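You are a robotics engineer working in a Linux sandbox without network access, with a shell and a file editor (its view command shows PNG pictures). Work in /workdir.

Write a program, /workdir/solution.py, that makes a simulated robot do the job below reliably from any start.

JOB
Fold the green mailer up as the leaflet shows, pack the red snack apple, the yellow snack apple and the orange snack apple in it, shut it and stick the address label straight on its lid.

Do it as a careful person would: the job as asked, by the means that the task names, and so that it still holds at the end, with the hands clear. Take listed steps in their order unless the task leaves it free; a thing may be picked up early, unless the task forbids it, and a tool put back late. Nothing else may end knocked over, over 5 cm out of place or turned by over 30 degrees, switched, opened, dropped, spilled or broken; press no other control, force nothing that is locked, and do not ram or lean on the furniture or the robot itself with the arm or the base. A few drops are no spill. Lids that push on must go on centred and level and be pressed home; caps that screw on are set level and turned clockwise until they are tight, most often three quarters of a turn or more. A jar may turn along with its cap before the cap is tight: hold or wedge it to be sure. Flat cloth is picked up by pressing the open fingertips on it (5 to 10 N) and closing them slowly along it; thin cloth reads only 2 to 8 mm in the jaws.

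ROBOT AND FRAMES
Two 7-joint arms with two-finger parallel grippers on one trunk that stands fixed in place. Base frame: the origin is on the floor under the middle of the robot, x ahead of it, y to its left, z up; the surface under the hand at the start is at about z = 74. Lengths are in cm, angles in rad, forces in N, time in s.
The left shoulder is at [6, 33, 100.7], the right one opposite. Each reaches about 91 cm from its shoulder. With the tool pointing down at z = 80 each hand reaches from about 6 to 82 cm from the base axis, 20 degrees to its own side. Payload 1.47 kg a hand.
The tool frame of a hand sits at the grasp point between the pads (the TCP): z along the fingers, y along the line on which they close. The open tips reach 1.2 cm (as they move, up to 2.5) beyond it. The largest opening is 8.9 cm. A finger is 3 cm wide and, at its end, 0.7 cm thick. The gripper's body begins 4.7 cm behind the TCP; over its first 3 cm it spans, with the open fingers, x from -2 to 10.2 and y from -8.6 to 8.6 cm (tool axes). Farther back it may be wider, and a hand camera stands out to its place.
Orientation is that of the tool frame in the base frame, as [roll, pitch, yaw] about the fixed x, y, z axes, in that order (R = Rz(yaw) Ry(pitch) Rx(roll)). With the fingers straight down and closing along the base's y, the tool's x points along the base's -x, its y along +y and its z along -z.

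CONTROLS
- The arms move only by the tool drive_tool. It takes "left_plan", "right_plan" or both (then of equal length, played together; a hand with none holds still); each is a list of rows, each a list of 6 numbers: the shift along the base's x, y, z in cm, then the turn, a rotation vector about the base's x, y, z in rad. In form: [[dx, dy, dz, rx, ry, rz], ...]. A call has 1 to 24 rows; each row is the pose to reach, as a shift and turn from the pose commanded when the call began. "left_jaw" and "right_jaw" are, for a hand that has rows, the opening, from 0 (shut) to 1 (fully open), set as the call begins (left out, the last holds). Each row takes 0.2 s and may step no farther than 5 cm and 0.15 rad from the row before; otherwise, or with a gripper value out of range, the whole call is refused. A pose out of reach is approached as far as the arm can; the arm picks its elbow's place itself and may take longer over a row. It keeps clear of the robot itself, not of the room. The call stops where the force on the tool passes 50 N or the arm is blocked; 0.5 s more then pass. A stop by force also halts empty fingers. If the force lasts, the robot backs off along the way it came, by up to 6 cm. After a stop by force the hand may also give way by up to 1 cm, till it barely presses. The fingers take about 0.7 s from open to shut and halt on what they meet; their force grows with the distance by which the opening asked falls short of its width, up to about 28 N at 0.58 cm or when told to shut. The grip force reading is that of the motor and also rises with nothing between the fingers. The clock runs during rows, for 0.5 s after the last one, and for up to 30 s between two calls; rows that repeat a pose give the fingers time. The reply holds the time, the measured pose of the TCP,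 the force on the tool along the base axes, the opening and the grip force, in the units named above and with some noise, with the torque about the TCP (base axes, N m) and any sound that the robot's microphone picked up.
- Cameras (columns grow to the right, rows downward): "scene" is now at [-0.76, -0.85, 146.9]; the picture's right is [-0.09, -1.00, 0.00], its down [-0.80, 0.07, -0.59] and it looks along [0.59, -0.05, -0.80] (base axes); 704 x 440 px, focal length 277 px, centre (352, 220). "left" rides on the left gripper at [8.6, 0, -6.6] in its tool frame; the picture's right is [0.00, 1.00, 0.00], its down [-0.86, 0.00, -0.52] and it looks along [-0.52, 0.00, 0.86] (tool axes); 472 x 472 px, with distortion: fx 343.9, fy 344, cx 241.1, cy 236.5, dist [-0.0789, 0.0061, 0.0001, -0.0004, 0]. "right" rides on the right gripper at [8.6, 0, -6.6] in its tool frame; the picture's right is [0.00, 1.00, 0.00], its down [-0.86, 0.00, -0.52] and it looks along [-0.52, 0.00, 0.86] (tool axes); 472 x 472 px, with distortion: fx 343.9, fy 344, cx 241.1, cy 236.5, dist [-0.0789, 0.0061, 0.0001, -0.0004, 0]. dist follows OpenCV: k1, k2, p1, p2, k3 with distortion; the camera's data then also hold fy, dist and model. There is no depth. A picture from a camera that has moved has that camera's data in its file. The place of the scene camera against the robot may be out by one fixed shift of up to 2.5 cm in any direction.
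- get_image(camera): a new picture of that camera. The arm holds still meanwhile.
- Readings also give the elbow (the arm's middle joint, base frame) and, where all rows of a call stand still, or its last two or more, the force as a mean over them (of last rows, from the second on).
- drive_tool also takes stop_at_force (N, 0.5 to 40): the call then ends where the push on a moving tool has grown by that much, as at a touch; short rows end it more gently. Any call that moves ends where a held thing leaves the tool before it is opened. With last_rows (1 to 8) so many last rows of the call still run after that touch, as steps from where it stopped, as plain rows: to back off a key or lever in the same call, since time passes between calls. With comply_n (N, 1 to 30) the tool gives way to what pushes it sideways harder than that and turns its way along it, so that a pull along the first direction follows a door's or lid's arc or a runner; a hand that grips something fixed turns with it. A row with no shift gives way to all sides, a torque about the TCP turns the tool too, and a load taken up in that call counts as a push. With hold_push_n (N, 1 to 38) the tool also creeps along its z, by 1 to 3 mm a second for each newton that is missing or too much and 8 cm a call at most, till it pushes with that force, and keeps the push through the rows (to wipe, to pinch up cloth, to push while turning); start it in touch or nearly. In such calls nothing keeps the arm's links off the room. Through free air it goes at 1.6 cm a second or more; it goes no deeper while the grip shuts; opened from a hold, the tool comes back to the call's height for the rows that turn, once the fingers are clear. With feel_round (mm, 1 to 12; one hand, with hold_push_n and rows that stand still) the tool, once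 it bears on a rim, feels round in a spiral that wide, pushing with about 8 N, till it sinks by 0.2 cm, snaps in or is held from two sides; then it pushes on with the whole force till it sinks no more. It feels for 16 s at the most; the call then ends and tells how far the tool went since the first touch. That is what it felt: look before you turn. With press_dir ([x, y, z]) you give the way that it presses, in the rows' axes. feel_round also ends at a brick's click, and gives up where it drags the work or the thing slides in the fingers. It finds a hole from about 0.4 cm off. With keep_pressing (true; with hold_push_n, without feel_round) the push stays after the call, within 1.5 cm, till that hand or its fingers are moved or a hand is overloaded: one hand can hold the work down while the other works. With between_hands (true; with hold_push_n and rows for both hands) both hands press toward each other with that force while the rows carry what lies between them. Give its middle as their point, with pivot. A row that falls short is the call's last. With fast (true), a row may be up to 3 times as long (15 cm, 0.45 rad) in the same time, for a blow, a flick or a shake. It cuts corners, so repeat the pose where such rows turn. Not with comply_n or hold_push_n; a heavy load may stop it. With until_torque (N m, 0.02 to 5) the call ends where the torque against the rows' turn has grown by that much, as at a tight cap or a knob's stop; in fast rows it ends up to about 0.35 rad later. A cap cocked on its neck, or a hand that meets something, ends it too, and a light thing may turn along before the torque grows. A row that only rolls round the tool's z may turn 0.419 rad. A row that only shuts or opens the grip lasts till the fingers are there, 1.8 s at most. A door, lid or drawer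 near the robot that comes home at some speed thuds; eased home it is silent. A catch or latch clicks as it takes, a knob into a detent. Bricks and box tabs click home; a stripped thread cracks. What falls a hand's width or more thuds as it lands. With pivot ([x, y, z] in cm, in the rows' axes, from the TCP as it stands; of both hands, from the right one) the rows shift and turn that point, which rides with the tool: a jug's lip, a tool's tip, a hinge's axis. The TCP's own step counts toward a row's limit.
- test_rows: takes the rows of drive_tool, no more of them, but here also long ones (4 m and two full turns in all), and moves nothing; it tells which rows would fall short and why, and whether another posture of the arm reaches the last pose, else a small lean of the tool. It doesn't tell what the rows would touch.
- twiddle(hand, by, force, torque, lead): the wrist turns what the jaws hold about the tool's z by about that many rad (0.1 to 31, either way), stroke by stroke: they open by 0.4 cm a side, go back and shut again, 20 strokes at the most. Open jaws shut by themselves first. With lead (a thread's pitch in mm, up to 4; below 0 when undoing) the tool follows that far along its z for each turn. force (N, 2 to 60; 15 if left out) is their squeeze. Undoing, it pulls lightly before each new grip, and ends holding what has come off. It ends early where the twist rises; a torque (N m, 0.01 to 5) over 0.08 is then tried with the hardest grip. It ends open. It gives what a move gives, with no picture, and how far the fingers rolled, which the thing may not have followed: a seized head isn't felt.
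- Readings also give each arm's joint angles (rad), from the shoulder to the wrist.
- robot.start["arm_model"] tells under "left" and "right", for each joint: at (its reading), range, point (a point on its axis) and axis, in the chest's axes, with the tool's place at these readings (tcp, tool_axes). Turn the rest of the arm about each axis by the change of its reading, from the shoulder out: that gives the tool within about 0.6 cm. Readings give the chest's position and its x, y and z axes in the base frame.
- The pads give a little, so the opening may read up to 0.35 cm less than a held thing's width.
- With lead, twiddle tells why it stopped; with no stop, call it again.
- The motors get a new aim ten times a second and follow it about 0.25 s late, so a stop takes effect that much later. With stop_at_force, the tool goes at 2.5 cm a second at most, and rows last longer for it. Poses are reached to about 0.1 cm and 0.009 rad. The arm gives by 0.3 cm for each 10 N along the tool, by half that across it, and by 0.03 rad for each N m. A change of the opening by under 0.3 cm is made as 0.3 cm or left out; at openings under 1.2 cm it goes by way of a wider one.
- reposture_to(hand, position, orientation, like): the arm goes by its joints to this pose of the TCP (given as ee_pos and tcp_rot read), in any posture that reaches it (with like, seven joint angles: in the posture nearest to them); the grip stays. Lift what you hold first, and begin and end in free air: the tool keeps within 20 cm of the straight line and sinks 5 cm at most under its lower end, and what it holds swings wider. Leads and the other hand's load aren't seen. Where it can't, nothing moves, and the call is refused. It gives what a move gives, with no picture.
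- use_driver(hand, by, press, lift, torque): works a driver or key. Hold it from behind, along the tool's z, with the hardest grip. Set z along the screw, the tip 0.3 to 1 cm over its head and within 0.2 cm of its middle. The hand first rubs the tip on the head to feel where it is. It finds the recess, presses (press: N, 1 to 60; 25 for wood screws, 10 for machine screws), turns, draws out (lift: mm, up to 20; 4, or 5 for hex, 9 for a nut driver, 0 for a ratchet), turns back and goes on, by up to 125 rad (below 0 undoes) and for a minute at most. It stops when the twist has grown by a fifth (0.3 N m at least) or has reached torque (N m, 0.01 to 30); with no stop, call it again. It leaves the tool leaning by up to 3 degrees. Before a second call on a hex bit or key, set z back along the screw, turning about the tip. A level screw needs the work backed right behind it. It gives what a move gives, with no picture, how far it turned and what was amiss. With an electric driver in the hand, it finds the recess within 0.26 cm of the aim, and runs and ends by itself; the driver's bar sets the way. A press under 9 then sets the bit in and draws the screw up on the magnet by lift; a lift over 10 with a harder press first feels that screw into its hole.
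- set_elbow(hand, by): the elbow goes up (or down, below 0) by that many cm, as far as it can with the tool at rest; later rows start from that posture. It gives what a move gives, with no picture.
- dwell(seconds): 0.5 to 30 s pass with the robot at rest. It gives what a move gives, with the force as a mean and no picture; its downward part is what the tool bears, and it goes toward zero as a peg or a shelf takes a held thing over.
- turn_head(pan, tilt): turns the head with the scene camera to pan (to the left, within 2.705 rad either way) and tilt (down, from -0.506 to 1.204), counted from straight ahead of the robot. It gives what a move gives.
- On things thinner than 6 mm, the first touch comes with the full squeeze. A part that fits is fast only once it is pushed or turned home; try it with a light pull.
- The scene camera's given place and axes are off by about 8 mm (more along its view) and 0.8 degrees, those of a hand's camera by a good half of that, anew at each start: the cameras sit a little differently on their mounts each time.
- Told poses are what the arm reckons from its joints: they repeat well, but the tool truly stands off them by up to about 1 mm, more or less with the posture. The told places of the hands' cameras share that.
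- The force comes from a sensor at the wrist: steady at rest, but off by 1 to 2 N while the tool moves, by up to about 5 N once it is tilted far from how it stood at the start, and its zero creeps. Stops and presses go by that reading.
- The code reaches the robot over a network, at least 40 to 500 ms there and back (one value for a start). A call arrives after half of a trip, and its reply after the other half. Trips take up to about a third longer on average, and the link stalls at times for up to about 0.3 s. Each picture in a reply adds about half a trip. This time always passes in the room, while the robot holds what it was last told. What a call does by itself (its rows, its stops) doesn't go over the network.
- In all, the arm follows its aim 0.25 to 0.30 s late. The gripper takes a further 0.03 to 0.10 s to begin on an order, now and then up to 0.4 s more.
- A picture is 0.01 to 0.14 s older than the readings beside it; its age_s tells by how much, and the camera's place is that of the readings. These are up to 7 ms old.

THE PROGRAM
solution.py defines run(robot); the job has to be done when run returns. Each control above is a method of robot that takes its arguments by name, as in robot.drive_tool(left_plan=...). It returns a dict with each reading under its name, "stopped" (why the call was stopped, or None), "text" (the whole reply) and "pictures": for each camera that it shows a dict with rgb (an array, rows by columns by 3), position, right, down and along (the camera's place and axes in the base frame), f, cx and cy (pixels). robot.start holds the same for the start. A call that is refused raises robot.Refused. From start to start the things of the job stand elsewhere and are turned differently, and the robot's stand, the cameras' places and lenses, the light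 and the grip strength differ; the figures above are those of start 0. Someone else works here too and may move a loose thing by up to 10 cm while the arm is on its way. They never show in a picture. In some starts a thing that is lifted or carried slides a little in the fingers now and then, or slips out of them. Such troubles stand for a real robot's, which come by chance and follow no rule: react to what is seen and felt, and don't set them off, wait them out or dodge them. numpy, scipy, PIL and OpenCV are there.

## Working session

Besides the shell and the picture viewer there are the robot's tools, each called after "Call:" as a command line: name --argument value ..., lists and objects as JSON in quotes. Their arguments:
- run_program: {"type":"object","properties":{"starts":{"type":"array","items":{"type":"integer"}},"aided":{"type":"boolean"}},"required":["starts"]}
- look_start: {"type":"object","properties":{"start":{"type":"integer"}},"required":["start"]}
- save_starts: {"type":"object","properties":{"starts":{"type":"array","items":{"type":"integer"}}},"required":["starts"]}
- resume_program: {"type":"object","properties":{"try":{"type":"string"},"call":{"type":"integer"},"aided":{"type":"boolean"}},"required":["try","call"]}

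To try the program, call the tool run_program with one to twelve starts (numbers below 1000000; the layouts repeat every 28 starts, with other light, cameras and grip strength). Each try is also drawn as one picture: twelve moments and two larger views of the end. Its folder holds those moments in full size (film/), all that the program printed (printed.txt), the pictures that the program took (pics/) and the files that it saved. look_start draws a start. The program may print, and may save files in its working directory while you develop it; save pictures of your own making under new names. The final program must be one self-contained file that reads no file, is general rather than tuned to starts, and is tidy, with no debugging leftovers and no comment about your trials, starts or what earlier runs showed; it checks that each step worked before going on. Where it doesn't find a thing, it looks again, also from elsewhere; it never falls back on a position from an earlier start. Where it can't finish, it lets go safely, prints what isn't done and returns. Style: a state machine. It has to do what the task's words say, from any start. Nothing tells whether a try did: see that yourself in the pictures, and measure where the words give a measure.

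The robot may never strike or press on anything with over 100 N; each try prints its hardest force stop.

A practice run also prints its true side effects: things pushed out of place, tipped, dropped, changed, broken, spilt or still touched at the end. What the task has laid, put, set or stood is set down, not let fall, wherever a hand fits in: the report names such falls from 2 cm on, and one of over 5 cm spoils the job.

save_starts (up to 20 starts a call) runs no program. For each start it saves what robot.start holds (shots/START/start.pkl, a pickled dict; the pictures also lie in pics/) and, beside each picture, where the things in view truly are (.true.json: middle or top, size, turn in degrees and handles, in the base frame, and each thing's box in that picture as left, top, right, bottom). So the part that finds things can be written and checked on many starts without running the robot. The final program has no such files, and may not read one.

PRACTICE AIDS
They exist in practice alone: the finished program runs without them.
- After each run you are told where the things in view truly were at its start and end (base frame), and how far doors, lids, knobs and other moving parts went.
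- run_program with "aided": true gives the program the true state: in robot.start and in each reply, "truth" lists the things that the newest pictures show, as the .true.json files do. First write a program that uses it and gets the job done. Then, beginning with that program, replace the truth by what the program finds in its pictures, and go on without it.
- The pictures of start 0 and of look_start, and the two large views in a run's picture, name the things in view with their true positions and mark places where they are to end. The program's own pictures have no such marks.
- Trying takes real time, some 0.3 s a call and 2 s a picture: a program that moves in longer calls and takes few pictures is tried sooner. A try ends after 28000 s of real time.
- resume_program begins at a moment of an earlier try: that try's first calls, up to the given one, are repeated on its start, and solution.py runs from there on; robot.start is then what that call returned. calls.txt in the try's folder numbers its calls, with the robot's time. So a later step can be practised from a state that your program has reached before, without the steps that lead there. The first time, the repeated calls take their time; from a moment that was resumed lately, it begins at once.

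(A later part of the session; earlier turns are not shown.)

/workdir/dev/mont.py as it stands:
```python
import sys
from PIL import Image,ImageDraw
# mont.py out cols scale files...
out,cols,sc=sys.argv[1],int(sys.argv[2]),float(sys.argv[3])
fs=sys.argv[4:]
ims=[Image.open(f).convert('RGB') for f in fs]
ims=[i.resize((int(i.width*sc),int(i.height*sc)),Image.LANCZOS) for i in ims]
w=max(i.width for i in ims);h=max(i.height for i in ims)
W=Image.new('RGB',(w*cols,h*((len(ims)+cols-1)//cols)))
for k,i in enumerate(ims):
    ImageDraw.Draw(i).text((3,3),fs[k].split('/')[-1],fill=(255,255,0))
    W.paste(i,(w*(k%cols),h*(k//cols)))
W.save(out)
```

```bash
cd /workdir; ls dev src runs | head -120
```

```text
dev:
a.png
b.sh
col.py
dbg.py
e1.py
e10.py
e11.py
e12.py
e2.py
e3.py
e4.py
e5.py
e6.py
e7.py
e8.py
e9.py
feas.py
geo.py
last.sh
lib.py
lib2.py
m.png
mock.py
model.py
mont.py
ops.py
ops2.py
ops3.py
r.py
r1.py
summ.py
t1.py
top.py
vis.py

runs:
003_start0
004_start7
005_start7
006_start7
007_start7
008_start7
009_start7
010_start7
011_start7
012_start7
013_start7
014_start7
015_start7
016_start7
017_start7
018_start19
018_start27
018_start7
019_start7
020_start7
021_start7
022_start7
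023_start7
024_start7
025_start7
026_start7
027_start7
028_start7
029_start7

src:
a_core.py
```

```bash
cd /workdir; cat src/a_core.py; cat dev/ops3.py; cat dev/r.py; cat dev/dbg.py; cat dev/b.sh
```

```text
import math

import cv2
import numpy as np
from scipy.optimize import least_squares
from scipy.spatial.transform import Rotation

X, Y, UP = np.eye(3)
OPEN = 8.89
TABLE = 74.0


class Trouble(Exception):
    """A step did not go as planned."""


# ---------------------------------------------------------------- geometry

def vec(*values):
    return np.array(values, float)


def sin(degrees):
    return math.sin(math.radians(degrees))


def cos(degrees):
    return math.cos(math.radians(degrees))


def norm(v):
    return float(np.linalg.norm(v))


def unit(v):
    return np.asarray(v, float) / norm(v)


def spin(rotvec):
    return Rotation.from_rotvec(rotvec).as_matrix()


def rot(axis, degrees):
    return spin(unit(axis) * math.radians(degrees))


def turn_between(first, second):
    return Rotation.from_matrix(second @ first.T).as_rotvec()


def axes(fingers, camera):
    """Tool axes from the direction of the fingers and the side that the camera is on."""
    z = unit(fingers)
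    x = unit(np.asarray(camera, float) - z * (z @ camera))
    return np.column_stack([x, np.cross(z, x), z])


def tip_reach(gap):
    """How far the fingertips stand out beyond the TCP at an opening."""
    return math.sqrt(5.5 ** 2 - (gap / 2 - 0.9) ** 2) - 2.99


class Pose:
    """Place and axes of a tool in the base frame."""

    def __init__(self, p, R):
        self.p, self.R = np.asarray(p, float), R

    def __add__(self, shift):
        return Pose(self.p + shift, self.R)

    def back(self, distance):
        return self + -distance * self.R[:, 2]

    def turned(self, centre, R):
        return Pose(centre + R @ (self.p - centre), R @ self.R)

    def steps_to(self, goal, step, turn):
        rotvec = turn_between(self.R, goal.R)
        n = max(1, math.ceil(max(norm(goal.p - self.p) / step, norm(rotvec) / turn) - 1e-6))
        return [Pose(self.p + (goal.p - self.p) * i / n, spin(rotvec * i / n) @ self.R)
                for i in range(1, n + 1)]


class Frame:
    """A level frame; mirrored (side -1), it lets one set of moves serve both sides."""

    def __init__(self, x, y, yaw, side=1, z=TABLE):
        self.x, self.y, self.yaw = x, y, yaw
        self.origin = vec(x, y, z)
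        self.R = rot(UP, yaw) * vec(side, 1, 1)

    def side(self, side):
        return Frame(self.x, self.y, self.yaw, side)

    def point(self, *local):
        return self.origin + self.R @ vec(*local)

    def along(self, *local):
        return self.R @ vec(*local)

    def local(self, point):
        return (np.asarray(point) - self.origin) @ self.R

    def tip(self, point, fingers, camera, gap=0.0, pad=None):
        """The pose with the fingertips, or the tip on the side named by pad, at a point."""
        R = axes(self.along(*fingers), self.along(*camera))
        p = self.point(*point) - R[:, 2] * tip_reach(gap)
        if pad is not None:
            p -= R[:, 1] * np.sign(R[:, 1] @ self.along(*pad)) * gap / 2
        return Pose(p, R)


# ---------------------------------------------------------------- the arms

class Kinematics:
    """Forward and inverse kinematics of one arm."""

    def __init__(self, model, chest):
        self.at = np.array(model['at'])
        self.limits = np.array(model['range'])
        self.points = np.array(model['point']) + chest
        self.axes = np.array([unit(a) for a in model['axis']])
        self.tool = Pose(np.array(model['tcp']) + chest, np.array(model['tool_axes']).T)

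    def chain(self, q):
        R, shift, points, joint_axes = np.eye(3), np.zeros(3), [], []
        for point, axis, turn in zip(self.points, self.axes, spin(self.axes * (q - self.at)[:, None])):
            points.append(R @ point + shift)
            joint_axes.append(R @ axis)
            shift = shift + R @ (point - turn @ point)
            R = R @ turn
        return Pose(R @ self.tool.p + shift, R @ self.tool.R), np.array(points), np.array(joint_axes)

    def refine(self, goal, q, rounds):
        """Damped steps toward the goal that also bring the elbow upright."""
        for left in range(rounds, -1, -1):
            now, points, joint_axes = self.chain(q)
            error = np.r_[(goal.p - now.p) / 30, turn_between(now.R, goal.R)]
            if left == 0:
                return q, norm(error)
            J = np.r_[np.cross(joint_axes, now.p - points).T / 30, joint_axes.T]
            inverse = J.T @ np.linalg.inv(J @ J.T + 1e-3 * np.eye(6))
            upright = -0.4 * q[2] * np.eye(7)[2] * (left > 3)
            dq = inverse @ error + upright - inverse @ (J @ upright)
            q = q + dq / max(1, np.abs(dq).max() / 0.4)
            q[:6] = np.clip(q[:6], self.limits[:6, 0] + 0.03, self.limits[:6, 1] - 0.03)

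    def posture(self, goal):
        """Joint angles at the goal with the elbow up and the wrist bent down, or None."""
        reach = goal.p - self.points[0]
        heading = math.atan2(reach[1], reach[0]) * self.axes[0][2]
        for roll in (0.0, 1.2, -1.2):
            q = vec(heading, 0.2, 0, 1.5, roll, 1.1, 0)
            twist = self.chain(q)[0].R.T @ goal.R
            q[6] = -math.atan2(twist[1, 0] - twist[0, 1], twist[0, 0] + twist[1, 1]) * np.sign(
                -self.axes[6] @ self.tool.R[:, 2])
            q, error = self.refine(goal, q, 22)
            if error < 5e-3 and q[5] > 0:
                q[6] = (q[6] + math.pi) % (2 * math.pi) - math.pi
                return q
        return None


class Arm:
    """One arm: its readings, and the rows that take it somewhere."""

    def __init__(self, bot, name, model, chest):
        self.bot, self.name = bot, name
        self.side = 1 if name == 'right' else -1
        self.kinematics = Kinematics(model, chest)
        self.aim = self.pose

    def reading(self, key):
        return np.array(self.bot.reply[f'{self.name}_{key}'], float)

    @property
    def pose(self):
        return Pose(self.reading('ee_pos'), Rotation.from_euler('xyz', self.reading('tcp_rot')).as_matrix())

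    @property
    def force(self):
        return self.reading('wrist_force')

    @property
    def gap(self):
        return float(self.reading('finger_gap'))

    @property
    def tip(self):
        return self.pose.back(-tip_reach(self.gap)).p

    def line(self, *way, step=3.0, turn=0.14):
        """Rows straight through the given poses."""
        rows = [self.aim]
        for pose in way:
            rows += rows[-1].steps_to(pose, step, turn)
        return rows[1:]

    def route(self, goal, *via):
        """Rows through free air: the TCP passes the via points while the joints turn evenly."""
        first, last = self.reading('joint angles'), self.kinematics.posture(goal)
        if last is None:
            raise Trouble(f'the {self.name} arm cannot reach {goal.p.round()}')
        last[6] = np.clip(last[6], -3.0, 3.0)
        points = np.array([self.aim.p, *via, goal.p])
        run = np.r_[0, np.cumsum(np.linalg.norm(np.diff(points, axis=0), axis=1))]
        shares = np.linspace(0, 1, 61)
        turns = [self.kinematics.chain(first + s * (last - first))[0].R for s in shares]
        off_first, off_last = turn_between(turns[0], self.aim.R), turn_between(turns[-1], goal.R)
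        dense = [Pose([np.interp(s * run[-1], run, points[:, i]) for i in range(3)],
                      spin((1 - s) * off_first + s * off_last) @ R) for s, R in zip(shares, turns)]
        cost = np.r_[0, np.cumsum([max(norm(b.p - a.p) / 4.8, norm(turn_between(a.R, b.R)) / 0.146) + 1e-9
                                   for a, b in zip(dense, dense[1:])])]
        rows = []
        for place in np.interp(np.linspace(0, cost[-1], math.ceil(cost[-1]) + 1)[1:], cost, np.arange(61)):
            i = min(int(place), 59)
            a, b, share = dense[i], dense[i + 1], place - i
            rows.append(Pose(a.p + share * (b.p - a.p), spin(share * turn_between(a.R, b.R)) @ a.R))
        return rows

    def move(self, *way, gap=None, step=3.0, turn=0.14, **options):
        return self.bot.play({self: self.line(*way, step=step, turn=turn)}, {self: gap}, **options)

    def travel(self, goal, *via, gap=None):
        return self.bot.play({self: self.route(goal, *via)}, {self: gap})

    def grip(self, gap):
        return self.bot.play({self: [self.aim]}, {self: gap})


class Bot:
    """Both arms, played together."""

    def __init__(self, robot):
        self.robot, self.reply = robot, robot.start
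        chest = np.array(robot.start['chest position'])
        self.left, self.right = self.arms = [
            Arm(self, name, robot.start['arm_model'][name], chest) for name in ('left', 'right')]

    def other(self, arm):
        return self.left if arm is self.right else self.right

    def play(self, plans, gaps=None, **options):
        """Runs the rows. Tells whether a touch that was asked for ended them; any other stop is trouble."""
        count = max(map(len, plans.values()))
        for start in range(0, count, 24):
            call = dict(options)
            rows = {arm: (plan + plan[-1:] * count)[start:min(count, start + 24)] for arm, plan in plans.items()}
            for arm, poses in rows.items():
                call[f'{arm.name}_plan'] = [np.r_[pose.p - arm.aim.p, turn_between(arm.aim.R, pose.R)].tolist()
                                            for pose in poses]
                if gaps and gaps.get(arm) is not None and start == 0:
                    call[f'{arm.name}_jaw'] = min(1.0, gaps[arm] / OPEN)
            self.reply = self.robot.drive_tool(**call)
            stopped = self.reply['stopped']
            short = [arm.name for arm, poses in rows.items() if norm(arm.pose.p - poses[-1].p) > 2.0
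                     or norm(turn_between(arm.pose.R, poses[-1].R)) > 0.1]
            for arm, poses in rows.items():
                arm.aim = arm.pose if stopped or short else poses[-1]
            if stopped and 'stop_at_force' in options:
                return True
            if stopped or short:
                raise Trouble(stopped or f'the {short[0]} arm fell short')
        return False
def ray(deg, end=1):
    return vec(0, end * cos(deg), sin(deg))
FRONT_HINGE, BACK_HINGE = vec(0, -5.9, 0.15), vec(0, 5.9, 0.15)
def front_grip(F, angle=74, x=5.0):
    d = ray(angle, -1)
    return F.tip(FRONT_HINGE + x * X + 4.4 * d, -d, X)
def low(F, *point, tilt=53):
    return F.tip(point, (-sin(tilt), 0.12, -cos(tilt)), -Y)
def polar(r, deg): return 10.75 + r * cos(deg), 0.15 + r * sin(deg)
def lid_grip(F, wall, lid=0):
    d = ray(wall + lid)
    return F.tip(BACK_HINGE + 6.88 * ray(wall) + 7.2 * X + 9.9 * d, -X * sin(72) - d * cos(72), d)
def straddle(F, x, z, gap, y=-1.0):
    return F.tip((x, y, z), -UP, -Y, gap, -X)

def take_front(b, arm, box):
    F = box.side(arm.side); g = front_grip(F)
    arm.travel(g + F.along(0, -1, 9), gap=6)
    arm.move(g); arm.grip(0); say('pinch', F, arm)
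def leave_front(b, arm, box):
    F = box.side(arm.side); g = front_grip(F)
    arm.move(g + F.along(0, -0.6, 0), gap=5)
    arm.move(g + F.along(0, -1.5, 7), g + F.along(3, -1.5, 14), g + F.along(15, 0, 18))
def slide(b, arm, goal):
    arm.move(front_grip(goal.side(arm.side)), step=1.5)
def ears(b, arm, box):
    F = box.side(arm.side)
    arm.travel(low(F, 19, -10, 12), gap=0)
    arm.move(*[low(F, *p) for p in ((17, -10.2, 5), (13.6, -10, 2.6), (13.5, -7, 2.8), (13, -5.2, 3), (12, -3.6, 3.4), (10.5, -2.3, 3.8), (8.7, -1.8, 3.8))], step=1.5)
    say('front ear', F, *b.arms); truth(b, '', (arm.name,))
    arm.move(*[low(F, *p) for p in ((12, -2, 4.3), (15, -2, 5.5), (19, -1, 6), (19.5, 11.5, 4.5), (13.6, 11.2, 1.4))])
    arm.move(*[low(F, *p) for p in ((13.5, 8.5, 1.7), (13.0, 6.5, 2.3), (12.4, 5.0, 3.2), (11.5, 3.6, 3.8), (10.4, 2.7, 4), (9.2, 2.4, 4))], step=1.2)
    say('back ear', F, *b.arms); truth(b, '', (arm.name,))
    arm.move(low(F, 12, 2.6, 4.6), low(F, 15, 2.6, 5.5), low(F, 20, 2, 6))
def raise_side(b, arm, box):
    F = box.side(arm.side); o = b.other(arm); g = o.aim
    tipped = lambda deg: g.turned(box.point(0, 5.9, 0), rot(box.along(1, 0, 0), -deg))
    arm.move(low(F, 27, -3.5, 7))
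    o.move(*[tipped(d) for d in (6, 12, 17)]); truth(b, 'tipped', (arm.name,))
    arm.move(low(F, 26.5, -3.5, 1.0), low(F, 23.6, -3.5, 1.0))
    o.move(*[tipped(d) for d in (12, 6, 0)]); truth(b, 'on', (arm.name,))
    way = [low(F, x, -3.5 + 2 * a / 90, z) for r, a in ((12.9, 15), (12.8, 27), (12.4, 38), (11, 50), (9, 62), (7, 74), (6, 83), (6, 88.5)) for x, z in [polar(r, a)]]
    arm.move(*way[:4], step=1.2); say('half', F, *b.arms); truth(b, 'half', (arm.name,))
    arm.move(*way[4:], step=1.2, stop_at_force=15); say('up', F, *b.arms); truth(b, 'up', (arm.name, 'scene'))
def curl(b, arm, box):
    F = box.side(arm.side)
    way = [low(F, x, -1.5, z) for x, z in ((11.6, 11.8), (10.5, 12), (8.3, 11.4), (6.5, 9.7), (5.7, 7.6))]
    arm.move(*way, step=1.2, stop_at_force=15); say('curl', F, *b.arms); truth(b, 'curl', (arm.name, 'scene'))
    arm.move(low(F, 6.5, -1.5, 11), low(F, 11, -1.5, 15), low(F, 18, -1.5, 17))
def back_off(b, arm, box):
    F = box.side(arm.side)
    arm.move(*[low(F, x, -1.5, z) for x, z in ((13, 7.5), (18, 9), (23, 11), (24, 17))])
def take_lid(b, arm, box, angle):
    F = box.side(arm.side); g = lid_grip(F, angle)
    arm.travel(g.back(8) + 3 * UP, gap=7)
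    arm.move(g.back(6), g); arm.grip(0); say('lid', F, arm)
    arm.move(*[lid_grip(F, a, 6 * (a - angle) / (91 - angle)) + -0.1 * UP for a in np.linspace(angle, 91, 7)[1:]], step=1.5); say('upright', F, arm)
def wrap(b, arm, box):
    F = box.side(arm.side); g = 6.5
    arm.travel(straddle(F, 23, 17, g), F.point(25, -3, 20), gap=g)
    arm.move(straddle(F, 18.5, 9.8, g), straddle(F, 12, 9.8, g))
    arm.move(*[straddle(F, x, z, g) for x, z in ((9.2, 9.4), (7.2, 8.2), (6.1, 6.4), (6, 5.3))], step=1.0)
    say('over', F, *b.arms); truth(b, 'over', (arm.name, 'scene'))
    for g, z in ((5.5, 4.6), (4.7, 3.8), (3.9, 3.5), (3.1, 3.4), (2.3, 3.4), (1.6, 3.4)):
        arm.move(straddle(F, 10.5 - g + 0.4, z, g), gap=g, step=0.5); say(f'g{g}', F, arm)
        if g in (4.7, 2.3): truth(b, '', (arm.name,))
    arm.move(straddle(F, 10, 3.4, 0), gap=0); say('shut', F, *b.arms); truth(b, 'shut', (arm.name, 'scene'))

def down(x, y, z, camera=(0, -1, 0)):
    return Pose((x, y, z), axes(-UP, vec(*camera)))
def park(b, arm, at, to):
    arm.travel(down(*at, 92), gap=OPEN)
    arm.move(down(*at, 76.8)); f0 = arm.force; arm.grip(0)
    arm.move(down(*at, 85)); print('apple', arm.gap, arm.force - f0)
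    arm.move(down(*to, 85), down(*to, 76.9), step=4); arm.grip(7.5); arm.move(down(*to, 88), step=4.5)
def prongs(F, x, z, y=0.0, gap=3.8):
    return F.tip((x, y, z), (0, sin(8), -cos(8)), -X, gap)
def ears_in(b, arm, box, y=0.0, gap=3.8):
    F = box.side(arm.side)
    arm.travel(prongs(F, 17.5, 15, y, gap), gap=gap)
    arm.move(prongs(F, 16.5, 4.6, y, gap)); arm.move(prongs(F, 11.5, 4.4, y, gap), step=1.0)
    say('ears in', F, *b.arms); truth(b, 'ears in', (arm.name, 'scene'))
    arm.move(prongs(F, 11.5, 8, y, gap), prongs(F, 11.5, 16, y, gap)); truth(b, 'let go', (arm.name, 'scene'))
def run(robot):
    b = Bot(Dev(robot)); L, R = b.arms
    box = Frame(49.4, 0.1, -90)
    L.aim = lid_grip(box.side(-1), 91, 6) + -0.1 * UP
    ears_in(b, R, box, -0.6, 4.8)
    wrap(b, R, box)
# ---- dev helpers (not part of the final program)
np.set_printoptions(precision=2, suppress=True, linewidth=170)
class Dev:
    def __init__(s, robot):
        s.r = robot; s.start = dict(robot.start); s.start.setdefault('arm_model', MODEL); s.Refused = robot.Refused; s.n = 0
    def __getattr__(s, name):
        f = getattr(s.r, name)
        def call(**kw):
            rep = f(**kw); s.n += 1
            for l in rep['text'].split('\n'):
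                if any(w in l.lower() for w in ('sound', 'click', 'out of reach', 'thud')): print('  !!', l[:200])
            if rep.get('stopped') and 'stop_at_force' not in kw: print('  STOP', rep['stopped'][:120])
            return rep
        return call
SHORT = lambda n: n[13:].replace('right ', 'R').replace('left ', 'L').replace(' wall', '').replace('wall ', '').replace(' ear', 'E').replace('lid wing', 'wing')
def truth(b, tag='', cams=('scene',), show=True):
    d = {}
    for c in cams:
        for t in b.robot.get_image(camera=c).get('truth', []):
            if 'now' in t: d[SHORT(t['name'])] = t['now']
            if t['name'] == 'green mailer': d['M'] = (*t['centre'], t['yaw'], t['tilt'])
            if t['name'] == 'snack apple': d.setdefault('A', []).append(t['centre'])
            if t['name'] == 'address label': d['L'] = (*t['centre'], t['yaw'], t['tilt'])
    if show: print('ANG', tag, d.get('M'), ' '.join(f'{k}={v:.0f}' for k, v in sorted(d.items()) if k not in 'MAL' and abs(v) > 0.9))
    return d
def true_frame(b, tag='', cams=('scene',), default=None):
    m = truth(b, tag, cams).get('M'); return Frame(m[0], m[1], m[3]) if m else default
def say(tag, F, *arms):
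    print(f"{tag} t={arms[0].bot.reply['time']}", *[f"{a.name[0]}: tip={F.local(a.tip)} F={np.round(a.force @ F.R, 1)} g={a.gap}" for a in arms])
#!/bin/bash
cd /workdir; cat src/a_core.py dev/model.py dev/dbg.py "$@" > solution.py; python3 -m py_compile solution.py; date +%T
```

Call:
resume_program --try "runs/029_start7" --call 140 --aided true

```text
start 7: the program crashed; ended at 306 s after 16 calls; force stops 0; side effects: apple mailer lid is still touched; apple mailer flap is still touched; apple mailer right dust is still touched; apple mailer left dust is still touched; apple mailer right inner is still touched; picture: runs/030_start7/film.png
truly, at the start (base frame, cm): green mailer middle [48.4, 3.6, 74.1], turned -105.0 degrees; snack apple middle [48.2, -34.5, 76.5], turned -3.0 degrees; green mailer inside top [48.8, 3.5, 74.3], turned -105.0 degrees; snack apple middle [62.7, -37.9, 76.6], turned -105.0 degrees; snack apple middle [61.9, -20.2, 76.6], turned -143.0 degrees; address label middle [60.8, 35.2, 81.5], turned -94.0 degrees; green mailer front wall middle [39.4, 6.0, 74.1], turned to 0.0 degrees (shut 90.0, open 0.0); green mailer left front ear middle [42.8, 18.2, 74.1], turned to -0.0 degrees (shut 90.0, open 0.0); green mailer left outer wall middle [52.0, 16.9, 74.1], turned to -0.0 degrees (shut 90.0, open 0.0); green mailer back wall middle [57.4, 1.1, 74.1], turned to -0.0 degrees (shut 90.0, open 0.0); green mailer left wall top middle [53.0, 20.5, 74.1], turned to 0.0 degrees (shut 90.0, open 0.0); green mailer left back ear middle [60.6, 13.3, 74.1], turned to 0.0 degrees (shut 90.0, open 0.0); green mailer right inner wall middle [42.8, -17.0, 74.1], turned to 0.0 degrees (shut 90.0, open 0.0); green mailer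 right front ear middle [36.2, -6.2, 74.1], turned to -0.0 degrees (shut 90.0, open 0.0); green mailer left inner wall middle [54.0, 24.1, 74.1], turned to 0.0 degrees (shut 90.0, open 0.0); green mailer right outer wall middle [44.8, -9.7, 74.1], turned to -0.0 degrees (shut 90.0, open 0.0)
truly, at the end (base frame, cm): green mailer middle [48.7, 1.7, 74.5], turned -90.0 degrees; snack apple middle [48.0, -48.9, 76.5], turned -2.0 degrees; green mailer inside top [49.1, 1.7, 74.7], turned -90.0 degrees; snack apple middle [57.9, -49.0, 76.6], turned -105.0 degrees; snack apple middle [68.0, -46.9, 76.6], turned -143.0 degrees; address label middle [60.8, 35.2, 81.5], turned -94.0 degrees; green mailer left lid wing middle [55.5, 12.9, 87.4], turned to 1.1 degrees (shut 90.0, open 0.0); green mailer right inner wall middle [48.7, -13.9, 78.2], turned to 101.1 degrees (shut 90.0, open 0.0); green mailer right back ear middle [53.3, -10.1, 77.8], turned to 52.3 degrees (shut 90.0, open 0.0); green mailer right front ear middle [43.9, -10.2, 77.8], turned to 48.3 degrees (shut 90.0, open 0.0); green mailer right outer wall middle [48.7, -12.1, 74.7], turned to 11.0 degrees (shut 90.0, open 0.0); green mailer right lid wing middle [55.1, -10.6, 86.5], turned to 7.1 degrees (shut 90.0, open 0.0); green mailer right wall top middle [48.7, -15.8, 75.4], turned to 19.1 degrees (shut 90.0, open 0.0); green mailer tuck flap middle [54.4, 0.8, 95.7], turned to -0.5 degrees (shut 90.0, open 0.0); green mailer lid middle [55.4, 1.2, 87.0], turned to 19.7 degrees (shut 90.0, open 0.0); green mailer back wall middle [55.4, 1.5, 77.9], turned to 77.4 degrees (shut 90.0, open 0.0)
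truly, parts that move: green mailer front wall turns from 90 (shut) to 0 (open) degrees: 0 at the start, 0 to 74 on the way, 59 at the end; green mailer left front ear turns from 90 (shut) to 0 (open) degrees: -0 at the start, -0 to 60.2 on the way, 60 at the end; green mailer left outer wall turns from 90 (shut) to 0 (open) degrees: -0 at the start, -0 to 31.3 on the way, 31.3 at the end; green mailer back wall turns from 90 (shut) to 0 (open) degrees: -0 at the start, -0 to 86 on the way, 77.4 at the end; green mailer left wall top turns from 90 (shut) to 0 (open) degrees: 0 at the start, 0 to 0.9 on the way, 0.9 at the end; green mailer left back ear turns from 90 (shut) to 0 (open) degrees: 0 at the start, 0 to 53 on the way, 52.8 at the end; green mailer right inner wall turns from 90 (shut) to 0 (open) degrees: 0 at the start, 0 to 101.1 on the way, 101.1 at the end; green mailer right front ear turns from 90 (shut) to 0 (open) degrees: -0 at the start, -0 to 90.9 on the way, 48.3 at the end
ears in t=290.6 l: tip=[-8.11  6.01 17.02] F=[-10.9   4.2   2.7] g=0.57 r: tip=[12.3  -0.81  3.94] F=[12.3 -5.4 -1.9] g=4.68
ANG ears in (51.8, 0.5, 74.2, -81.0, 0) LbackE=51 Lwing=-7 RbackE=54 RfrontE=91 Rinner=31 Router=12 Rtop=9 Rwing=53 back=84 front=59 lid=14
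ANG let go (48.4, -4.2, 77.1, -92.0, 17) LbackE=52 RbackE=53 RfrontE=58 Rinner=31 Router=17 Rtop=9 Rwing=6 back=80 lid=17
over t=302.3 l: tip=[-7.26  5.29 16.76] F=[-1.9  0.7 -0.8] g=0.33 r: tip=[ 9.59 -0.68  6.23] F=[ 9.4 -3.3 17.6] g=6.87
ANG over (48.5, 0.7, 74.2, -90.0, 1) RbackE=52 RfrontE=51 Rinner=100 Router=14 Rtop=19 Rwing=9 back=78 lid=19
g5.5 t=305.0 r: tip=[ 9.11 -0.41  6.08] F=[19.4 -5.  27.9] g=6.12
Traceback (most recent call last):
  File "solution.py", line 384, in run
    wrap(b, R, box)
    ~~~~^^^^^^^^^^^
  File "solution.py", line 360, in wrap
    arm.move(straddle(F, 10.5 - g + 0.4, z, g), gap=g, step=0.5); say(f'g{g}', F, arm)
    ~~~~~~~~^^^^^^^^^^^^^^^^^^^^^^^^^^^^^^^^^^^^^^^^^^^^^^^^^^^^
  File "solution.py", line 223, in move
    return self.bot.play({self: self.line(*way, step=step, turn=turn)}, {self: gap}, **options)
           ~~~~~~~~~~~~~^^^^^^^^^^^^^^^^^^^^^^^^^^^^^^^^^^^^^^^^^^^^^^^^^^^^^^^^^^^^^^^^^^^^^^^
  File "solution.py", line 264, in play
    raise Trouble(stopped or f'the {short[0]} arm fell short')
<run_path>.Trouble: the right arm fell short
```

```bash
cd /workdir; cat dev/last.sh; ls runs/030_start7 runs/030_start7/pics; cat runs/030_start7/calls.txt | tail -20 | cut -c1-220
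```

```text
#!/bin/bash
# last.sh [cols scale] : montage of the last run's own pictures
cd /workdir; d=$(ls -d runs/* | tail -1); date +%T; echo $d
python3 dev/mont.py dev/m.png ${1:-4} ${2:-0.8} $(ls $d/pics/*.png | grep -v 000_ | tail -${3:-12})
runs/030_start7:
calls.txt
film
film.png
pics
printed.txt
solution.py

runs/030_start7/pics:
185_right.json
185_right.png
186_scene.json
186_scene.png
188_right.json
188_right.png
189_scene.json
189_scene.png
193_right.json
193_right.png
194_scene.json
194_scene.png
137 272.2 s drive_tool
138 273.8 s drive_tool
139 275.4 s drive_tool
140 278.7 s drive_tool
141 284.3 s drive_tool
142 287.1 s drive_tool
143 288.6 s drive_tool
144 290.6 s drive_tool
145 290.8 s get_image
146 291.2 s get_image
147 293.1 s drive_tool
148 293.4 s get_image
149 293.7 s get_image
150 296.8 s drive_tool
151 298.8 s drive_tool
152 302.3 s drive_tool
153 302.6 s get_image
154 302.9 s get_image
155 305.0 s drive_tool
156 306.2 s drive_tool
```

View /workdir/runs/030_start7/film.png

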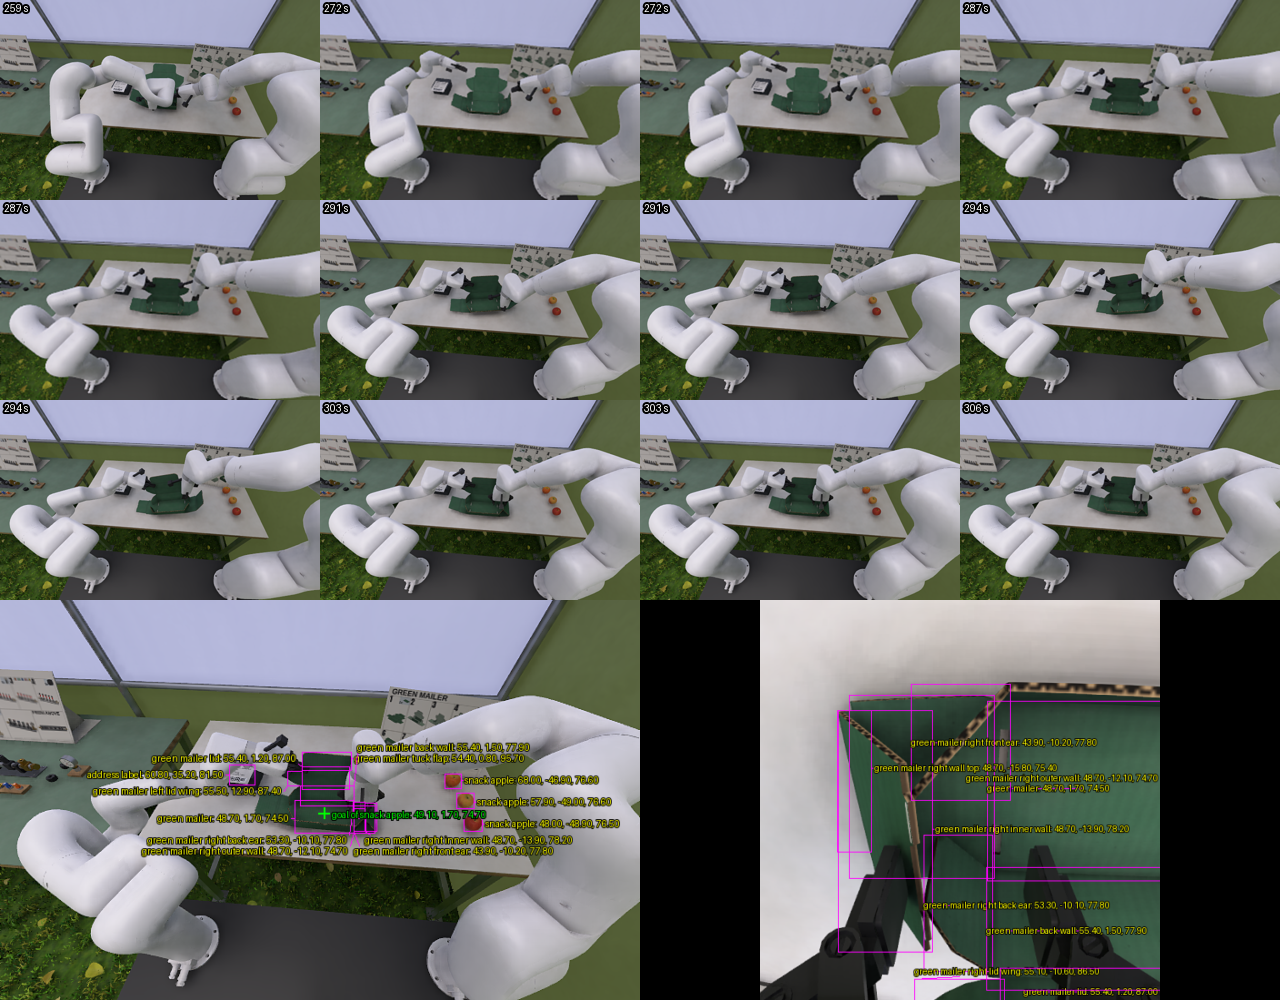

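```bash
cd /workdir; dev/last.sh 3 0.9
```

```text
10:26:26
runs/030_start7
```

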